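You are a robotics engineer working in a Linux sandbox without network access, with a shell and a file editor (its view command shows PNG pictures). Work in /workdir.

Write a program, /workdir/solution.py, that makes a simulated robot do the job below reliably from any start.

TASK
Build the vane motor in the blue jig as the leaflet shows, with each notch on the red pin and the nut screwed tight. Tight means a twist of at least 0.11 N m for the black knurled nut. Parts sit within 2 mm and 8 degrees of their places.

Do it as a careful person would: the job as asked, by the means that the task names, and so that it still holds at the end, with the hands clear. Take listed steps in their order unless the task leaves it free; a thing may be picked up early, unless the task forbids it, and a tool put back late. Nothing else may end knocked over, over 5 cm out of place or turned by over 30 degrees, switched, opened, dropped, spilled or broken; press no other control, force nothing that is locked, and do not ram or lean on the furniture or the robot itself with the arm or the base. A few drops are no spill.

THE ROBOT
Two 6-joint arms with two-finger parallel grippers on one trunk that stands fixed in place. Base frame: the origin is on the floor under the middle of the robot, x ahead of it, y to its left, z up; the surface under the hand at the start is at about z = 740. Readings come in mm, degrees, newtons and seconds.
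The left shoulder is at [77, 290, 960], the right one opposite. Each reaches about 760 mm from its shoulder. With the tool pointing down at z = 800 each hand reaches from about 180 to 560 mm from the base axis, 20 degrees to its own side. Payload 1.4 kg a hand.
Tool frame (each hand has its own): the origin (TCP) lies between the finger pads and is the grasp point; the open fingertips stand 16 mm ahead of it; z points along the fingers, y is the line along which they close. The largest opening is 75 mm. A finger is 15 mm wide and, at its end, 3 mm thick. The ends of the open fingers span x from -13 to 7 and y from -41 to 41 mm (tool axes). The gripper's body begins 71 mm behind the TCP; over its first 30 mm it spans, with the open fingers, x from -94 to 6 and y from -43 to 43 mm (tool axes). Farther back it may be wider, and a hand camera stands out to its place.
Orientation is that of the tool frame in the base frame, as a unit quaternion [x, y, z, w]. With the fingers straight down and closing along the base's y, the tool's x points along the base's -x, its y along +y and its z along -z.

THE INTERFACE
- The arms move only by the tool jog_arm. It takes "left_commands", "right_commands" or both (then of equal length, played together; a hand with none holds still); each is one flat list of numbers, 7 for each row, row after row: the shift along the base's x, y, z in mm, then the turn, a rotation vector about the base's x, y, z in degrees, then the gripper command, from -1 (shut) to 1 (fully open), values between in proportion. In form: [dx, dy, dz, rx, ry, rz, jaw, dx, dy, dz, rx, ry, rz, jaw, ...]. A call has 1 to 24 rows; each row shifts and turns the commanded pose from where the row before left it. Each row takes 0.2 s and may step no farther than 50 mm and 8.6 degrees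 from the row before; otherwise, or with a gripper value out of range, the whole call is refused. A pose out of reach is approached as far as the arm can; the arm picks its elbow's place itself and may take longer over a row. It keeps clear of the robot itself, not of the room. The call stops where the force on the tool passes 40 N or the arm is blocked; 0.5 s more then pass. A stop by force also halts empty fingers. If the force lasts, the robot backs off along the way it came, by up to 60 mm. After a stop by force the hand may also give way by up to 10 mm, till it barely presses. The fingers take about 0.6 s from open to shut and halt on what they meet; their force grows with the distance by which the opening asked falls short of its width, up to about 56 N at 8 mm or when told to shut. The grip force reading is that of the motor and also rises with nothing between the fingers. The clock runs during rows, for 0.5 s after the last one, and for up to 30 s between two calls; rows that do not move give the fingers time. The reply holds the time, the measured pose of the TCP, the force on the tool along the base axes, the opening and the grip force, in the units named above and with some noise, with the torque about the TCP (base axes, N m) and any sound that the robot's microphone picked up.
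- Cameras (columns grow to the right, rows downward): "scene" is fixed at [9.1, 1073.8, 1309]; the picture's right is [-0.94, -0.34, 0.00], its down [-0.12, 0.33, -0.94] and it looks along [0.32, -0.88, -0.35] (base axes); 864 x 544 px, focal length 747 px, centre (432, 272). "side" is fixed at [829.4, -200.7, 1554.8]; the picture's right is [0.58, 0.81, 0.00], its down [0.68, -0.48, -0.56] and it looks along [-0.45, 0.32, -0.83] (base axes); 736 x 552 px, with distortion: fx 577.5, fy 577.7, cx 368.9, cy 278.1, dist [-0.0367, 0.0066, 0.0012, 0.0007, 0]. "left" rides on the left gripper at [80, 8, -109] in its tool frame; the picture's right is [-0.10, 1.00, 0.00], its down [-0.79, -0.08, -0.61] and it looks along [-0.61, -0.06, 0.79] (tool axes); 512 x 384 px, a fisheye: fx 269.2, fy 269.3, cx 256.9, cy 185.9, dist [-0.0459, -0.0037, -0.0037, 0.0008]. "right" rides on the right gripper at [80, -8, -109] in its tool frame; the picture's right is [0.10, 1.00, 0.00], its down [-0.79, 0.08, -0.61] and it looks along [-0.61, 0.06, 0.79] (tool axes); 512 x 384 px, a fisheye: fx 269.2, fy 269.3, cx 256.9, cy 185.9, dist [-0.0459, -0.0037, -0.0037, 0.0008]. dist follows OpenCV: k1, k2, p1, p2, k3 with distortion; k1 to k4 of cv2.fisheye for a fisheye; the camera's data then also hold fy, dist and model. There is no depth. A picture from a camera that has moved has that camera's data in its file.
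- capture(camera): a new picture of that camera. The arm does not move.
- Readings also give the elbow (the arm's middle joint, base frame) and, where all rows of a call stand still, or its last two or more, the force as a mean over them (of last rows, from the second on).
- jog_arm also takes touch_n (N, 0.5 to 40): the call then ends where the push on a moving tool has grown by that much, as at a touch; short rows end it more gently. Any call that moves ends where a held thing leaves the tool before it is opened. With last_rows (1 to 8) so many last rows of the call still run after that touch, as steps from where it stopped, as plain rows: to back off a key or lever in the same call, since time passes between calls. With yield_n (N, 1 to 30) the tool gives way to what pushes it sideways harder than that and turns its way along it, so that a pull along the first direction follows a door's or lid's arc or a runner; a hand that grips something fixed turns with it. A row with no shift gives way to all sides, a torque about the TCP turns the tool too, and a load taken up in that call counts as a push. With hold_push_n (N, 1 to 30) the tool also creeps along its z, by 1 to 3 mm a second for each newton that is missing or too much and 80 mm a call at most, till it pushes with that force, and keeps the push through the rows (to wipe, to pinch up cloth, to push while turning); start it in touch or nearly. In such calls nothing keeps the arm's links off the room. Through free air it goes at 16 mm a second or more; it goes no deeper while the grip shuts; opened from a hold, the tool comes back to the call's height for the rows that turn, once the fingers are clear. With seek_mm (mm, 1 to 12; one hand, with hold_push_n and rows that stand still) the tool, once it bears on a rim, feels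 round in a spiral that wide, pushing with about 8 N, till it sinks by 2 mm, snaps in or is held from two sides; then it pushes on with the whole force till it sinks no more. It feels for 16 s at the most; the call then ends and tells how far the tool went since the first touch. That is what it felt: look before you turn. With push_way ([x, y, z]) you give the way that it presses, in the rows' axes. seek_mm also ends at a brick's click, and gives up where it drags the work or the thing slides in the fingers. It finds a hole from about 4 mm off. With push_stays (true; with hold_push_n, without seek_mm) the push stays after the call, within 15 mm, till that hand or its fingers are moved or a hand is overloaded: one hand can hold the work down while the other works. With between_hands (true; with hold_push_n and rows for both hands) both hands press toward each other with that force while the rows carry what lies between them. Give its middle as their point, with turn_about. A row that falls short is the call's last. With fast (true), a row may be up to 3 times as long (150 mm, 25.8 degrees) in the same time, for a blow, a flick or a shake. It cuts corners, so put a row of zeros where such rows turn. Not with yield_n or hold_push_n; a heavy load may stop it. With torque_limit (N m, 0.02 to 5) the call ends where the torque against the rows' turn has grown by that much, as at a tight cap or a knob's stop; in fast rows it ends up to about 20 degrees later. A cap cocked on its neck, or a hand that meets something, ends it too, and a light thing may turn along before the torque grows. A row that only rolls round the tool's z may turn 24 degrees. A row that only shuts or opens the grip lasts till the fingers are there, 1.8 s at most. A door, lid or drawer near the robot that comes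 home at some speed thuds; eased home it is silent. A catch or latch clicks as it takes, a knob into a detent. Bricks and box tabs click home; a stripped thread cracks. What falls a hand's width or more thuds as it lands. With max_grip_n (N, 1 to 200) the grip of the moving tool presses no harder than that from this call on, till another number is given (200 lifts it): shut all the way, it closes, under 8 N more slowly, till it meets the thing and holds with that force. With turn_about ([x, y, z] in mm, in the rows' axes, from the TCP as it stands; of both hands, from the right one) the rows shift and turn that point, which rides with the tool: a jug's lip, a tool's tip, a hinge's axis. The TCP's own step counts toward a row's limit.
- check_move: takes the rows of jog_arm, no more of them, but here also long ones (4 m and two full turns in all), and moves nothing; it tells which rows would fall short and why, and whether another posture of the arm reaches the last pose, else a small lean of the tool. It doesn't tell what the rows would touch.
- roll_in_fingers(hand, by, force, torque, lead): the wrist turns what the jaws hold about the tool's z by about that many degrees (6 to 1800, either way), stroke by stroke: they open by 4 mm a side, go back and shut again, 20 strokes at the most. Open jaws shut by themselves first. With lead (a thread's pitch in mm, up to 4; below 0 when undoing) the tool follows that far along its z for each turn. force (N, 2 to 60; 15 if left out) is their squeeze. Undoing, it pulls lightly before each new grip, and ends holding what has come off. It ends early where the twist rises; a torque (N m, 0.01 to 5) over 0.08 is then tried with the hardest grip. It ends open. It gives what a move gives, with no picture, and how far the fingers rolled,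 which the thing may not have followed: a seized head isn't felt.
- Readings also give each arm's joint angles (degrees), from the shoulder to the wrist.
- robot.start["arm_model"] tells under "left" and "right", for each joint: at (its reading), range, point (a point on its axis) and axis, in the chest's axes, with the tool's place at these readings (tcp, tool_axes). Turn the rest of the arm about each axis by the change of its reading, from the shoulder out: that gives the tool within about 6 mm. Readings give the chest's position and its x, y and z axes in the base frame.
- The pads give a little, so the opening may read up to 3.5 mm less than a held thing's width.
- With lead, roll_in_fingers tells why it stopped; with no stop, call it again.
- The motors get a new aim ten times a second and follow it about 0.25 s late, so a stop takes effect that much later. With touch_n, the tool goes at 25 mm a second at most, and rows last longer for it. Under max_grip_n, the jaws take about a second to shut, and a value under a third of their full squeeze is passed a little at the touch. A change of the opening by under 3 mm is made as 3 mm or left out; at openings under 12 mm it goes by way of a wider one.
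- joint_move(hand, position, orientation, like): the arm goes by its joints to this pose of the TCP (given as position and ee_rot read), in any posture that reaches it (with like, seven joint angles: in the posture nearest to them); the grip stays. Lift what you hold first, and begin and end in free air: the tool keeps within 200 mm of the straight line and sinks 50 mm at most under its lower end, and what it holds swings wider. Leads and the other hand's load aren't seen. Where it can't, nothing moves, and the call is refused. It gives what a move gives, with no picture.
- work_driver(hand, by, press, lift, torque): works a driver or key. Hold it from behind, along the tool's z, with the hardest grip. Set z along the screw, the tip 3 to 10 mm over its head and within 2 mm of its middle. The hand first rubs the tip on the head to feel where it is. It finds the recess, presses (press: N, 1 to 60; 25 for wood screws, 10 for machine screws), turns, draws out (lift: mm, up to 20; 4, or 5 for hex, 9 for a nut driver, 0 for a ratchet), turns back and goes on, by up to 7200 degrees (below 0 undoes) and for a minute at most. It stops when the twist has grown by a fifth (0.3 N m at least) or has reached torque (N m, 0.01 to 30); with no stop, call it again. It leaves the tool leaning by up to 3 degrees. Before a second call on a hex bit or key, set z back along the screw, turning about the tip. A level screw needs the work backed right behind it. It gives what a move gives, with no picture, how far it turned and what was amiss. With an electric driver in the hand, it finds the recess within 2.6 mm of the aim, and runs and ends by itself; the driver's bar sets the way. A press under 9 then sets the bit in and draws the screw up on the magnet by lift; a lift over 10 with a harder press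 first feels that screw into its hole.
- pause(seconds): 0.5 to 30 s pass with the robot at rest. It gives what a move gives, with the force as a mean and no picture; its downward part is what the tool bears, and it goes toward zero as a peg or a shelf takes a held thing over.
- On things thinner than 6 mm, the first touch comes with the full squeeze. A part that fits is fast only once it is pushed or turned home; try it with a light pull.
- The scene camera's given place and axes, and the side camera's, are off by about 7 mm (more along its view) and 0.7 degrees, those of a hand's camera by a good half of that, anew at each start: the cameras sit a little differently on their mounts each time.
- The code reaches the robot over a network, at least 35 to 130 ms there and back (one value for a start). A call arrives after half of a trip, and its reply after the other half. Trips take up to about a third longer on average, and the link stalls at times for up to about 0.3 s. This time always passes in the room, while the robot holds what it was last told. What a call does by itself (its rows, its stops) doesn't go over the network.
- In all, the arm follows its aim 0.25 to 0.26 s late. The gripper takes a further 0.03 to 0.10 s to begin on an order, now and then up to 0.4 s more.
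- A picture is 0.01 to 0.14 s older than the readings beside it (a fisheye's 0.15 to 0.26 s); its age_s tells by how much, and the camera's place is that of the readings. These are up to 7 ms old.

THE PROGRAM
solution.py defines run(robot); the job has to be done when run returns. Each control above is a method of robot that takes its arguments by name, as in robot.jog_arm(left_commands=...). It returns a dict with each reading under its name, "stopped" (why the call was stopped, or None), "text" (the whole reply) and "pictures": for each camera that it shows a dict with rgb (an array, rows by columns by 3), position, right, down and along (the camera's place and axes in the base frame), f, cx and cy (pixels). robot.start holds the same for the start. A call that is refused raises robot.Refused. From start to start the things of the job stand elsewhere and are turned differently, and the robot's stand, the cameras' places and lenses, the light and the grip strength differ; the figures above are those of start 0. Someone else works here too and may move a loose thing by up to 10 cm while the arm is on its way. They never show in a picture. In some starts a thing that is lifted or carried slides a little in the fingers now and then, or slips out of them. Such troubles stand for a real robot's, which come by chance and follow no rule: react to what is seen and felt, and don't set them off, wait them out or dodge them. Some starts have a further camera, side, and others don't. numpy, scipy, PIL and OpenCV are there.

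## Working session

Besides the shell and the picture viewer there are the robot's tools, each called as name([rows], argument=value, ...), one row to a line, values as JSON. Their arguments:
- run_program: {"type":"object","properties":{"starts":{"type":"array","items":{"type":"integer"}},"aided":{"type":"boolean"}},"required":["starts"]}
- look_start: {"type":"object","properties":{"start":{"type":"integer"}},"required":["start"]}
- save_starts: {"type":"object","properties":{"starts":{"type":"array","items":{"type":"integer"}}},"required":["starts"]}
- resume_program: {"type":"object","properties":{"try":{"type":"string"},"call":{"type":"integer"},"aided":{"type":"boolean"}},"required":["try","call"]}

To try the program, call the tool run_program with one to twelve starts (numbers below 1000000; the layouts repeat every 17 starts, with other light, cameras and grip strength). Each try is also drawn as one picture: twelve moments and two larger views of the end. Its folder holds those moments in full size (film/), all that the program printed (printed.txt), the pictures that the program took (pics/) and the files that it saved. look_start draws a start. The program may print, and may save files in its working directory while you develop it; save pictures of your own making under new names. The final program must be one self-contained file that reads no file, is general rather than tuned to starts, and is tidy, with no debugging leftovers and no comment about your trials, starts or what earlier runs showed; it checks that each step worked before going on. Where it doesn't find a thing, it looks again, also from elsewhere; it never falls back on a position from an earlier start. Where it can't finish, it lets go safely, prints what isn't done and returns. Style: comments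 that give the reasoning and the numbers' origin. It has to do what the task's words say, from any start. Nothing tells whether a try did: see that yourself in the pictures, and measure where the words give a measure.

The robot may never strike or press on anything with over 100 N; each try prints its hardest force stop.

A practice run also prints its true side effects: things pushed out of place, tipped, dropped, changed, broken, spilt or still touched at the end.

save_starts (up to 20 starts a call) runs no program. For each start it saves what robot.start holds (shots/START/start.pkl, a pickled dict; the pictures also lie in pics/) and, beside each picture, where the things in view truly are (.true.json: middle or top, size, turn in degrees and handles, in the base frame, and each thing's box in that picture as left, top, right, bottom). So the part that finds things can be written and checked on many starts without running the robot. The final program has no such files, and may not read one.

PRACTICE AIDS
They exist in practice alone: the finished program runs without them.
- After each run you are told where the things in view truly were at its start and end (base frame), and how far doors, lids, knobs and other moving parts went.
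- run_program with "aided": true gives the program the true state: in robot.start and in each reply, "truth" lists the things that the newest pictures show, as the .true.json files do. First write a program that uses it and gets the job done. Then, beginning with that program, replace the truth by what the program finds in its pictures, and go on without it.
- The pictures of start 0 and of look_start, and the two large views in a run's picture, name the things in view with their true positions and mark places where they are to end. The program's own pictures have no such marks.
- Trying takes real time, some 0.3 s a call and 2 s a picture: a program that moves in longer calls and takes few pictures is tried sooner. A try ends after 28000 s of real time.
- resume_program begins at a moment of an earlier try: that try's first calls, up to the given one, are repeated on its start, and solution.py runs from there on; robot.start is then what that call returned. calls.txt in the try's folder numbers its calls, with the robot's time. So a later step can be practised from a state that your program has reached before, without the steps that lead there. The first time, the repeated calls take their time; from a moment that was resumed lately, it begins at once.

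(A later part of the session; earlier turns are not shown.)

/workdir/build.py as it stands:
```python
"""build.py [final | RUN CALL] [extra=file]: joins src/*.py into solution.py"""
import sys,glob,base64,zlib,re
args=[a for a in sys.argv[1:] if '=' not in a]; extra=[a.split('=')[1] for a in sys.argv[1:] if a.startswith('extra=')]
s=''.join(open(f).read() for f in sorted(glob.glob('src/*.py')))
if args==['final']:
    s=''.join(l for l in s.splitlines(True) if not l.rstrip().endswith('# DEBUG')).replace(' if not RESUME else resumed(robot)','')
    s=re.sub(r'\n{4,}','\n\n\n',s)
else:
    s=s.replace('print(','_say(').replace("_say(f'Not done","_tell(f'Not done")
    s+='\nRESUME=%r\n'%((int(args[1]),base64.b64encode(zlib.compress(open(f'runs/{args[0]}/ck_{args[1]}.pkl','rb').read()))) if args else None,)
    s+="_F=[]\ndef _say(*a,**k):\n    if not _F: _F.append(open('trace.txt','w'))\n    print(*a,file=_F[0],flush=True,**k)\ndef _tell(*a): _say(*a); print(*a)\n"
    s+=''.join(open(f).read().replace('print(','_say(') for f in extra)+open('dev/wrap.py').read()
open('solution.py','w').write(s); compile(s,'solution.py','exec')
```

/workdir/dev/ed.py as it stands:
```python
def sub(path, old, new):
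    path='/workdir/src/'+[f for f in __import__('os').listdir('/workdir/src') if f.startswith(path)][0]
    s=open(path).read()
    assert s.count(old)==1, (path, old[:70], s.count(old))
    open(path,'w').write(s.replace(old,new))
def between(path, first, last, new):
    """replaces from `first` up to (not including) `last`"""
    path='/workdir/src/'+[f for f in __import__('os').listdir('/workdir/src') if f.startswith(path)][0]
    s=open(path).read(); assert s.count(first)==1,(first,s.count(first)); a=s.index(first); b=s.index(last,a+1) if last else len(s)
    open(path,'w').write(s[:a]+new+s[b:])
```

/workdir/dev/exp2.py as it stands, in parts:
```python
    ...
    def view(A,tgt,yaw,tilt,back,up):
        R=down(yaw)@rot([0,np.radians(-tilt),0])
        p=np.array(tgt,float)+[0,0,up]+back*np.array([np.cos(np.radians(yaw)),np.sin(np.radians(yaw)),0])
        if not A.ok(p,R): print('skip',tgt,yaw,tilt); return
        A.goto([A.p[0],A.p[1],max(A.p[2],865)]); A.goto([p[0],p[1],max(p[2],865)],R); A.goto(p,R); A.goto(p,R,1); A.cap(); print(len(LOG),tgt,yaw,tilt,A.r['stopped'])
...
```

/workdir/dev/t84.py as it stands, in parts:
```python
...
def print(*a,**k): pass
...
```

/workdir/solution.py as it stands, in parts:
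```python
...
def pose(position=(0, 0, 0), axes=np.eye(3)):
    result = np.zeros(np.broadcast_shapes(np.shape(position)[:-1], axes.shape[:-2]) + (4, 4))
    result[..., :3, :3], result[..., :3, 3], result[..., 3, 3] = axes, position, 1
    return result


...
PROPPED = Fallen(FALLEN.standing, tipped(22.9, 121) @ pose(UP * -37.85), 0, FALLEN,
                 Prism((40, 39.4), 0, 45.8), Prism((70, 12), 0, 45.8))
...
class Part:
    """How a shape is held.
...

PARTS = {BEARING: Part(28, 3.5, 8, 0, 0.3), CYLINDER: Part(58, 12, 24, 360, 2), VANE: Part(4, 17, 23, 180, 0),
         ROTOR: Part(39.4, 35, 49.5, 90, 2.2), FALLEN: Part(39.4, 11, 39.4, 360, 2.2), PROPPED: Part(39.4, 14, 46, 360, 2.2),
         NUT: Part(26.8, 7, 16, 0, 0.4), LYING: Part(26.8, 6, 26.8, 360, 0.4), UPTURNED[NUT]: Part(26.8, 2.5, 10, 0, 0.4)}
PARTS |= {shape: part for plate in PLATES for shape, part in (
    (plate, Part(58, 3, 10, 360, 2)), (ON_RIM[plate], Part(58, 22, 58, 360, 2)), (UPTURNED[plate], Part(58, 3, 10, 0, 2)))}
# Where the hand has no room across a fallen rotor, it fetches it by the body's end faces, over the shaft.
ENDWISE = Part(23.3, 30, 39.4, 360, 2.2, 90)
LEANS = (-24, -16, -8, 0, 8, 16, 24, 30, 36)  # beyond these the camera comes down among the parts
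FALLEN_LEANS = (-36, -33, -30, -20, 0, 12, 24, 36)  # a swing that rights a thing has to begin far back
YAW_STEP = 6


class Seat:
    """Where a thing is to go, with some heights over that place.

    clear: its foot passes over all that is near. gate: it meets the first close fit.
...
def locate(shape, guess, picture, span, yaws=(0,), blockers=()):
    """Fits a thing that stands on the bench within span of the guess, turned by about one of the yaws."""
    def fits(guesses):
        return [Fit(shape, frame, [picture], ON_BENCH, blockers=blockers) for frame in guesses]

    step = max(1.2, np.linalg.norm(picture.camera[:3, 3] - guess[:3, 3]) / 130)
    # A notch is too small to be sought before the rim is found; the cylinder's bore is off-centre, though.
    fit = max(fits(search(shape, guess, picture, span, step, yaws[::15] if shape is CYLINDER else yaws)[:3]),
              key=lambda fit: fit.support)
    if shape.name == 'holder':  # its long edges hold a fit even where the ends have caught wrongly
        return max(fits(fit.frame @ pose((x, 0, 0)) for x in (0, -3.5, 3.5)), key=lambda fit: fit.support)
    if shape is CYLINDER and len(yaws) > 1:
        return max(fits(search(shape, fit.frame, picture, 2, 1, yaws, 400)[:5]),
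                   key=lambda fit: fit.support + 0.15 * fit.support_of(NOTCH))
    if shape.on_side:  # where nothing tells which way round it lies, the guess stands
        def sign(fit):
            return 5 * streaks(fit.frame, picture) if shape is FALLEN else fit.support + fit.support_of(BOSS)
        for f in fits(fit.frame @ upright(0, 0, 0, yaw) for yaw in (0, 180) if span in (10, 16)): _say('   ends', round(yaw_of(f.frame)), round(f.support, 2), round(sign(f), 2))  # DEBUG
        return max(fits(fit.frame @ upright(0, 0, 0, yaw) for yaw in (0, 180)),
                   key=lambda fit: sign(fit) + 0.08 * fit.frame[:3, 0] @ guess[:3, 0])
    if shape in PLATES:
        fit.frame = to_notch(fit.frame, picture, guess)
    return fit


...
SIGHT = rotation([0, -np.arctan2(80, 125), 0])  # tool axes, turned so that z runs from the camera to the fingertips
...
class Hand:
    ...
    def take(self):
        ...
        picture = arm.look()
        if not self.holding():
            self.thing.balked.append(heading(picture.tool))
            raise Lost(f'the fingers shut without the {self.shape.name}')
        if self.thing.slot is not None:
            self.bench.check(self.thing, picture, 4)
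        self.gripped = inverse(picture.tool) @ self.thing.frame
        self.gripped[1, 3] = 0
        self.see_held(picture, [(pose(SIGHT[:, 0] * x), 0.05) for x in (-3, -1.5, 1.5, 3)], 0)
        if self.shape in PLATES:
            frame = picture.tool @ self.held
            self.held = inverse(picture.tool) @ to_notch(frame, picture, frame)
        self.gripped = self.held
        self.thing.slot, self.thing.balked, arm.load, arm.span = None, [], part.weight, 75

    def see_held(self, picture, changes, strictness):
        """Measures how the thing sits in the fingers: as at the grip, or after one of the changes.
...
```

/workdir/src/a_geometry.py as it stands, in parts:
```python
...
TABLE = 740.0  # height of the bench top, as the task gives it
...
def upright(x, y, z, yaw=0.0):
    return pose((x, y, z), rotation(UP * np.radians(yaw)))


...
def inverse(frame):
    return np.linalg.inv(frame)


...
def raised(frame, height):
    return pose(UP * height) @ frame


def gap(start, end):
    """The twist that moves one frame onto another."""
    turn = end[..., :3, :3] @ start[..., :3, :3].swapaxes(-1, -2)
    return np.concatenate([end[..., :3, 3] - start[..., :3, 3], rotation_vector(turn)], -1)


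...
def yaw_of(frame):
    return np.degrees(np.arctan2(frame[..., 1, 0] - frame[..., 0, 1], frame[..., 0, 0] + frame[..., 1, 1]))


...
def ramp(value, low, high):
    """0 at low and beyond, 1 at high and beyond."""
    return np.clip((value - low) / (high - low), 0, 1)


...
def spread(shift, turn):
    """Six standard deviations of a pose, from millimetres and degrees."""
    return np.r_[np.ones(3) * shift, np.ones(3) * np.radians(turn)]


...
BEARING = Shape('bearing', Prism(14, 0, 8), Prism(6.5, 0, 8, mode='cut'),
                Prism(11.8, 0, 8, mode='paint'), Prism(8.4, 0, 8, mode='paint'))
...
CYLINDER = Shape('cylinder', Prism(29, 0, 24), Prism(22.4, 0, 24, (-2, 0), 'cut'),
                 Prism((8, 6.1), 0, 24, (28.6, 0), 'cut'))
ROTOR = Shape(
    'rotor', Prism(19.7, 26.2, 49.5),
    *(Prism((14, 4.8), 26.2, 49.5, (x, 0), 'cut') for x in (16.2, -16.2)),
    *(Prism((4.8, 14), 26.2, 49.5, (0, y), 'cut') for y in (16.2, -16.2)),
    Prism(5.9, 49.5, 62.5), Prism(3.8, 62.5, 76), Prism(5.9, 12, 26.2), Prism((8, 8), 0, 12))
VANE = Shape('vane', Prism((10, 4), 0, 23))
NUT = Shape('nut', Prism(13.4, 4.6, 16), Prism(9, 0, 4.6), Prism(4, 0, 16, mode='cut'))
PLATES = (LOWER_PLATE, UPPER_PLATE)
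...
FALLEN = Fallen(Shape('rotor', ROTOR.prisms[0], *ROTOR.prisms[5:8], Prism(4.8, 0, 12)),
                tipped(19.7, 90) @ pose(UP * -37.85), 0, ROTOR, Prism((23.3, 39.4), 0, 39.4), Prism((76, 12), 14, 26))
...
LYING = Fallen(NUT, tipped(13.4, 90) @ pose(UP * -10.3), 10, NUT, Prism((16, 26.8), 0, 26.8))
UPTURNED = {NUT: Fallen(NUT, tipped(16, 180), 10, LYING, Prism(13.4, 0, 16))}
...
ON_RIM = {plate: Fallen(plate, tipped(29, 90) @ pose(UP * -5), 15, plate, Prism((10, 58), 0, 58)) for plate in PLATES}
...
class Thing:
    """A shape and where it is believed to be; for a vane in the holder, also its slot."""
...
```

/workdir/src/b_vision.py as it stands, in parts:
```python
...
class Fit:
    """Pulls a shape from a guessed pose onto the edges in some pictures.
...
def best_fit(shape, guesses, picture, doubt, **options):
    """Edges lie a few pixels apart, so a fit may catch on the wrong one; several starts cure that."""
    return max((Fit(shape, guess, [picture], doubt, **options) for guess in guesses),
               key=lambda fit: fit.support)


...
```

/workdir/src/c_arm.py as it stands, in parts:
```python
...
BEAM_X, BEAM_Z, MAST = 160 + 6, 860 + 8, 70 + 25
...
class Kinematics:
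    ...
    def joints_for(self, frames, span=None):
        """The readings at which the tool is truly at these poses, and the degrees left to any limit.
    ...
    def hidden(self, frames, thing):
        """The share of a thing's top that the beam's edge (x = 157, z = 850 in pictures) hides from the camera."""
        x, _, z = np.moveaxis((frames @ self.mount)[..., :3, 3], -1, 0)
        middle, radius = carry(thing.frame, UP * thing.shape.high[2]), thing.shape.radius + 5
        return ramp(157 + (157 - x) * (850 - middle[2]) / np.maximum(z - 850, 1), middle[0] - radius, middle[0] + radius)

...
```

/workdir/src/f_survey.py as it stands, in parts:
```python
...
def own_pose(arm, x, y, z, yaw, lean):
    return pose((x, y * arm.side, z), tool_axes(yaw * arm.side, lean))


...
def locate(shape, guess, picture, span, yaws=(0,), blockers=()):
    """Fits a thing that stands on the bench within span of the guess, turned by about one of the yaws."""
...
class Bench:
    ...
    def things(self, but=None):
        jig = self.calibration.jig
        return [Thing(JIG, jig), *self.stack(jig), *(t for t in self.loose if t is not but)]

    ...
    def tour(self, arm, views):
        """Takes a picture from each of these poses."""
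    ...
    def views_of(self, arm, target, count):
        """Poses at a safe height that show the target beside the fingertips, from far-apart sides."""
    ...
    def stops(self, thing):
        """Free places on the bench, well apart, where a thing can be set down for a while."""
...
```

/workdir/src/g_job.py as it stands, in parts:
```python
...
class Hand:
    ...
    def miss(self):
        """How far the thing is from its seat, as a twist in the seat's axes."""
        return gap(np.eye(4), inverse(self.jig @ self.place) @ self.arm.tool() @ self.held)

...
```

View /workdir/pics/f.png

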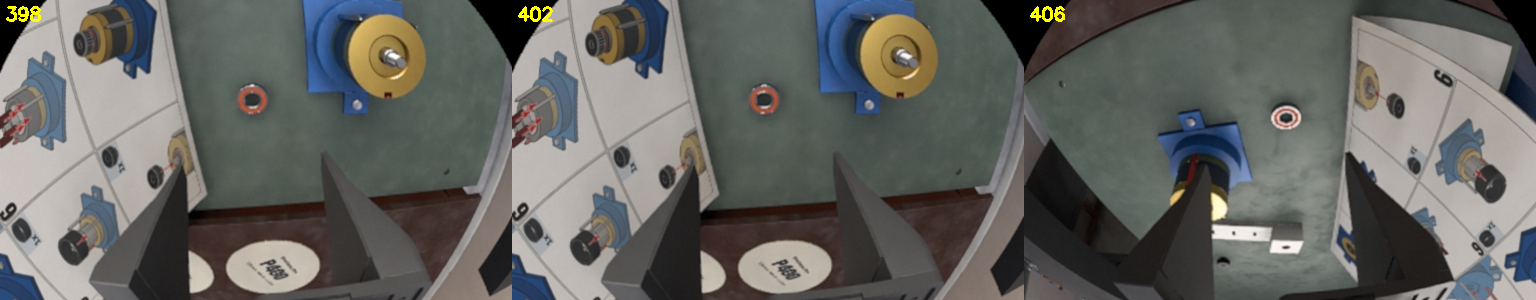

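```bash
cd /workdir && cat > /tmp/e2.py <<'E'
exec(open('/workdir/dev/ed.py').read())
sub('f',"    if shape.on_side:  # where nothing","    if shape.on_side and shape is not PROPPED:  # where nothing")
sub('g',"""        self.see_held(picture, [(pose(SIGHT[:, 0] * x), 0.05) for x in (-3, -1.5, 1.5, 3)], 0)
""","""        shifts = () if self.shape.on_side else (-3, -1.5, 1.5, 3)  # on its side, a thing fits too poorly to choose
        self.see_held(picture, [(pose(SIGHT[:, 0] * x), 0.05) for x in shifts], 0)
""")
E
python3 /tmp/e2.py && python3 build.py final && wc solution.py && awk 'length>120' solution.py | wc -l && awk 'length>120 {print FILENAME":"NR": "length}' solution.py | tr '\n' ' ' | sed 's/solution.py://g'; python3 -m pyflakes solution.py 2>&1 | head; grep -n "print(\|LOG\|RESUME\|DEBUG\|report(" solution.py; which pycodestyle flake8 pylint black ruff
```

```text
  2105  14177 111355 solution.py
19
564: 122 588: 121 693: 121 700: 121 809: 122 837: 121 1122: 125 1123: 122 1125: 123 1333: 124 1386: 121 1544: 122 1561: 123 1652: 123 1719: 133 1735: 122 1783: 141 1894: 125 1970: 125 
python3.13: No module named pyflakes
1356:                print(f'A view is left out: {trouble}.')
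2057:        print(f'Trying again, because {trouble}.')
2101:        print(f'Not done: {job.left_to_do()}. Stopped because {trouble}.')
2105:        print(f'Not done: take the hands away. Stopped because {trouble}.')which: no pycodestyle in (/usr/local/sbin:/usr/local/bin:/usr/sbin:/usr/bin:/sbin:/bin)
which: no flake8 in (/usr/local/sbin:/usr/local/bin:/usr/sbin:/usr/bin:/sbin:/bin)
which: no pylint in (/usr/local/sbin:/usr/local/bin:/usr/sbin:/usr/bin:/sbin:/bin)
which: no black in (/usr/local/sbin:/usr/local/bin:/usr/sbin:/usr/bin:/sbin:/bin)
which: no ruff in (/usr/local/sbin:/usr/local/bin:/usr/sbin:/usr/bin:/sbin:/bin)
```

```bash
cd /workdir && awk 'length>120 {print NR": "$0}' solution.py; cat > dev/lint.py <<'E'
import ast,re,sys,collections,builtins
s=open('/workdir/solution.py').read(); t=ast.parse(s)
words=collections.Counter(re.findall(r'[A-Za-z_]\w*',re.sub(r'#.*|"""[\s\S]*?"""','',s)))
print('named once:',[w for n in ast.walk(t) for w in ([n.name] if isinstance(n,(ast.FunctionDef,ast.ClassDef)) else [n.id] if isinstance(n,ast.Name) and isinstance(n.ctx,ast.Store) else [n.attr] if isinstance(n,ast.Attribute) and isinstance(n.ctx,ast.Store) else []) if words[w]==1])
stored={n.attr for n in ast.walk(t) if isinstance(n,ast.Attribute) and isinstance(n.ctx,ast.Store)}
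loaded={n.attr for n in ast.walk(t) if isinstance(n,ast.Attribute) and isinstance(n.ctx,ast.Load)}
print('attributes never read:',stored-loaded)
top={n.id for b in t.body if not isinstance(b,(ast.FunctionDef,ast.ClassDef)) for n in ast.walk(b) if isinstance(n,ast.Name) and isinstance(n.ctx,ast.Store)}|{b.name for b in t.body if isinstance(b,(ast.FunctionDef,ast.ClassDef))}|{a.asname or a.name for b in t.body if isinstance(b,(ast.Import,ast.ImportFrom)) for a in b.names}
for f in [n for n in ast.walk(t) if isinstance(n,ast.FunctionDef)]:
    st={n.id for n in ast.walk(f) if isinstance(n,ast.Name) and isinstance(n.ctx,ast.Store)}|{a.arg for n in ast.walk(f) if isinstance(n,ast.arguments) for a in n.args+[x for x in (n.vararg,n.kwarg) if x]}
    ld={n.id for n in ast.walk(f) if isinstance(n,ast.Name) and isinstance(n.ctx,ast.Load)}
    ex={n.name for n in ast.walk(f) if isinstance(n,(ast.ExceptHandler,ast.FunctionDef))}
    if st-ld-{'_','self'}: print(f.lineno,f.name,'unused',st-ld-{'_','self'})
    if ld-st-top-ex-set(dir(builtins)): print(f.lineno,f.name,'undefined?',ld-st-top-ex-set(dir(builtins)))
print('long lines',[i+1 for i,l in enumerate(s.split('\n')) if len(l)>120])
E
python3 dev/lint.py
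```

```text
564:     """How the brightness varies along the +x end of a fallen rotor: by 0.05 to 0.25 on the thread, 0.02 on the square."""
588:     return frame @ upright(0, 0, 0, angles[plain.argmax()] if plain.max() > 0.24 else yaw_of(inverse(frame) @ otherwise))
693:         clear = (((x > BEAM_X) | (z > BEAM_Z)) & (np.hypot(x - self.pivots[0, 0], y - self.pivots[0, 1]) > MAST)).all(-1)
700:         return ramp(157 + (157 - x) * (850 - middle[2]) / np.maximum(z - 850, 1), middle[0] - radius, middle[0] + radius)
809:         lengths = np.maximum(np.linalg.norm(twists[:, :3], axis=1), 4 * np.degrees(np.linalg.norm(twists[:, 3:], axis=1)))
837:         if np.abs(self.bias).max() > np.radians(1):  # more than weight explains: the command is not where it is reckoned
1122:          ROTOR: Part(39.4, 35, 49.5, 90, 2.2), FALLEN: Part(39.4, 11, 39.4, 360, 2.2), PROPPED: Part(39.4, 14, 46, 360, 2.2),
1123:          NUT: Part(26.8, 7, 16, 0, 0.4), LYING: Part(26.8, 6, 26.8, 360, 0.4), UPTURNED[NUT]: Part(26.8, 2.5, 10, 0, 0.4)}
1125:     (plate, Part(58, 3, 10, 360, 2)), (ON_RIM[plate], Part(58, 22, 58, 360, 2)), (UPTURNED[plate], Part(58, 3, 10, 0, 2)))}
1333:         wall = [[far + 15 + 0.73 * height, y, TABLE + height] for height in range(0, 260, 10) for y in range(-300, 300, 15)]
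1386:                 if arm.joints_for(view)[1] > 6 and view[0, 3] > BEAM_X and arm.hidden(view, Thing(BEARING, target)) == 0:
1544:         plain, boss = (locate(shape, nut.frame, picture, 10, blockers=self.things(nut)) for shape in (NUT, UPTURNED[NUT]))
1561:             pictures += self.tour(arm, [own_pose(arm, *v) for v in views] if views else self.views_of(arm, thing.frame, 3))
1652:         allowed = np.array([1.2, 2.5, 3.0] if self.shape is VANE else [2.0, 2.5, 1.2 if part.top - part.tips < 8 else 2.5])
1719:             merit = min(fit.support, fit.found.sum() / samples) - handicap - strictness * abs(gap(guess, fit.frame)[:3] @ axes[:, 0])
1735:             fit = Fit(ROTOR, self.jig @ rotor.frame, [picture], spread([0.7, 0.7, 0.3], [0.2, 0.2, 4]), blockers=blockers)
1783:             askew = np.hypot(*(miss[:2] - spot)) > 3.5 or np.degrees(np.hypot(*miss[3:5])) > (3 if self.shape is VANE else 1.5) + attempt / 8
1894:         fit = best_fit(NUT, [raised(seat, self.rise + change) for change in (0, -2, 2)], picture, spread([0.4, 0.4, 3], 0.3))
1970:             return [Seat(stop @ upright(0, 0, 0, yaw) @ shape.swung) for stop in self.bench.stops(thing) for yaw in (0, 180)]
named once: ['run']
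attributes never read: set()
252 profile unused {'eye'}
359 seen_from unused {'eye'}
1274 merit undefined? {'blockers', 'thing'}
1283 fits undefined? {'blockers', 'picture'}
1296 sign undefined? {'picture'}
long lines [564, 588, 693, 700, 809, 837, 1122, 1123, 1125, 1333, 1386, 1544, 1561, 1652, 1719, 1735, 1783, 1894, 1970]
```

```bash
cd /workdir && cat > /tmp/e3.py <<'E'
exec(open('/workdir/dev/ed.py').read())
sub('b','''"""How the brightness varies along the +x end of a fallen rotor: by 0.05 to 0.25 on the thread, 0.02 on the square."""''',
 '''"""How the brightness varies along a fallen rotor's +x end: by 0.05 to 0.25 on the thread, 0.02 on the square."""''')
sub('b','''    return frame @ upright(0, 0, 0, angles[plain.argmax()] if plain.max() > 0.24 else yaw_of(inverse(frame) @ otherwise))''',
'''    yaw = angles[plain.argmax()] if plain.max() > 0.24 else yaw_of(inverse(frame) @ otherwise)
    return frame @ upright(0, 0, 0, yaw)''')
sub('c','''        clear = (((x > BEAM_X) | (z > BEAM_Z)) & (np.hypot(x - self.pivots[0, 0], y - self.pivots[0, 1]) > MAST)).all(-1)
        return joints, np.where(reached & clear, room, -np.inf)''',
'''        clear = ((x > BEAM_X) | (z > BEAM_Z)) & (np.hypot(x - self.pivots[0, 0], y - self.pivots[0, 1]) > MAST)
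        return joints, np.where(reached & clear.all(-1), room, -np.inf)''')
sub('c','''        return ramp(157 + (157 - x) * (850 - middle[2]) / np.maximum(z - 850, 1), middle[0] - radius, middle[0] + radius)''',
'''        shadow = 157 + (157 - x) * (850 - middle[2]) / np.maximum(z - 850, 1)
        return ramp(shadow, middle[0] - radius, middle[0] + radius)''')
sub('c','''        lengths = np.maximum(np.linalg.norm(twists[:, :3], axis=1), 4 * np.degrees(np.linalg.norm(twists[:, 3:], axis=1)))
        marks = np.r_[0, np.cumsum(lengths + 1e-3)]''',
'''        shifts, turns = np.linalg.norm(twists.reshape(-1, 2, 3), axis=2).T
        marks = np.r_[0, np.cumsum(np.maximum(shifts, 4 * np.degrees(turns)) + 1e-3)]''')
sub('c',"# more than weight explains: the command is not where it is reckoned","# more than weight explains: the command is not as reckoned")
between('e',"PARTS = {BEARING","# Where the hand has no room",'''PARTS = {
    BEARING: Part(28, 3.5, 8, 0, 0.3),
    CYLINDER: Part(58, 12, 24, 360, 2),
    VANE: Part(4, 17, 23, 180, 0),
    ROTOR: Part(39.4, 35, 49.5, 90, 2.2),
    FALLEN: Part(39.4, 11, 39.4, 360, 2.2),
    PROPPED: Part(39.4, 14, 46, 360, 2.2),
    NUT: Part(26.8, 7, 16, 0, 0.4),
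    LYING: Part(26.8, 6, 26.8, 360, 0.4),
    UPTURNED[NUT]: Part(26.8, 2.5, 10, 0, 0.4),
    **{plate: Part(58, 3, 10, 360, 2) for plate in PLATES},
    **{ON_RIM[plate]: Part(58, 22, 58, 360, 2) for plate in PLATES},
    **{UPTURNED[plate]: Part(58, 3, 10, 0, 2) for plate in PLATES},
}
''')
sub('f','''        wall = [[far + 15 + 0.73 * height, y, TABLE + height] for height in range(0, 260, 10) for y in range(-300, 300, 15)]''',
'''        wall = [[far + 15 + 0.73 * z, y, TABLE + z] for z in range(0, 260, 10) for y in range(-300, 300, 15)]''')
sub('f','''                if arm.joints_for(view)[1] > 6 and view[0, 3] > BEAM_X and arm.hidden(view, Thing(BEARING, target)) == 0:''',
'''                unhindered = view[0, 3] > BEAM_X and arm.hidden(view, Thing(BEARING, target)) == 0
                if unhindered and arm.joints_for(view)[1] > 6:''')
sub('f','''        plain, boss = (locate(shape, nut.frame, picture, 10, blockers=self.things(nut)) for shape in (NUT, UPTURNED[NUT]))''',
'''        others = self.things(nut)
        plain, boss = (locate(shape, nut.frame, picture, 10, blockers=others) for shape in (NUT, UPTURNED[NUT]))''')
sub('f','''            pictures += self.tour(arm, [own_pose(arm, *v) for v in views] if views else self.views_of(arm, thing.frame, 3))''',
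'''            poses = [own_pose(arm, *view) for view in views] if views else self.views_of(arm, thing.frame, 3)
            pictures += self.tour(arm, poses)''')
sub('g','''        allowed = np.array([1.2, 2.5, 3.0] if self.shape is VANE else [2.0, 2.5, 1.2 if part.top - part.tips < 8 else 2.5])''',
'''        thin = part.top - part.tips < 8
        allowed = np.array([1.2, 2.5, 3.0] if self.shape is VANE else [2.0, 2.5, 1.2 if thin else 2.5])''')
sub('g','''            merit = min(fit.support, fit.found.sum() / samples) - handicap - strictness * abs(gap(guess, fit.frame)[:3] @ axes[:, 0])''',
'''            correction = abs(gap(guess, fit.frame)[:3] @ axes[:, 0])
            merit = min(fit.support, fit.found.sum() / samples) - handicap - strictness * correction''')
sub('g','''            fit = Fit(ROTOR, self.jig @ rotor.frame, [picture], spread([0.7, 0.7, 0.3], [0.2, 0.2, 4]), blockers=blockers)''',
'''            play = spread([0.7, 0.7, 0.3], [0.2, 0.2, 4])
            fit = Fit(ROTOR, self.jig @ rotor.frame, [picture], play, blockers=blockers)''')
sub('g','''            askew = np.hypot(*(miss[:2] - spot)) > 3.5 or np.degrees(np.hypot(*miss[3:5])) > (3 if self.shape is VANE else 1.5) + attempt / 8''',
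'''            leaning = np.degrees(np.hypot(*miss[3:5])) > (3 if self.shape is VANE else 1.5) + attempt / 8
            askew = leaning or np.hypot(*(miss[:2] - spot)) > 3.5  # beyond what the wrist alone can put right''')
sub('g','''        fit = best_fit(NUT, [raised(seat, self.rise + change) for change in (0, -2, 2)], picture, spread([0.4, 0.4, 3], 0.3))''',
'''        guesses = [raised(seat, self.rise + change) for change in (0, -2, 2)]
        fit = best_fit(NUT, guesses, picture, spread([0.4, 0.4, 3], 0.3))''')
sub('g','''            return [Seat(stop @ upright(0, 0, 0, yaw) @ shape.swung) for stop in self.bench.stops(thing) for yaw in (0, 180)]''',
'''            return [Seat(stop @ upright(0, 0, 0, yaw) @ shape.swung)
                    for stop in self.bench.stops(thing) for yaw in (0, 180)]''')
E
python3 /tmp/e3.py && python3 build.py final && python3 dev/lint.py | tail -1; python3 build.py; cat dev/mk.sh; timeout 550 dev/mk.sh "4" 2>&1 | tail -5 | cut -c1-300
```

```text
long lines []
#!/bin/bash
# mk.sh "args1" "args2" ...
export OMP_NUM_THREADS=1 OPENBLAS_NUM_THREADS=1
i=0; for a in "$@"; do i=$((i+1)); echo "timeout 560 python3 -u /workdir/dev/mock.py $a > /tmp/m$i.txt 2>&1"; done | xargs -P2 -I{} bash -c "{}"
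i=0; for a in "$@"; do i=$((i+1)); echo "#### $a"; grep -A40 Traceback /tmp/m$i.txt | grep -v MOCK | tail -7; grep -E '^==|MOCK|Not done|^!!' /tmp/m$i.txt | cut -c1-${W:-60} | sed 's/ call 1//; s/ at \[.*//' ; done
== nut left (0, 1.0)  cost 0.1
== spanner left (0, 1.0) cost 0 sweep 200
!! the nut does not get tight
!! the nut does not get tight
MOCK calls 881 clock 1815 cpu 202 screw 2304 [('bearing', [0
```

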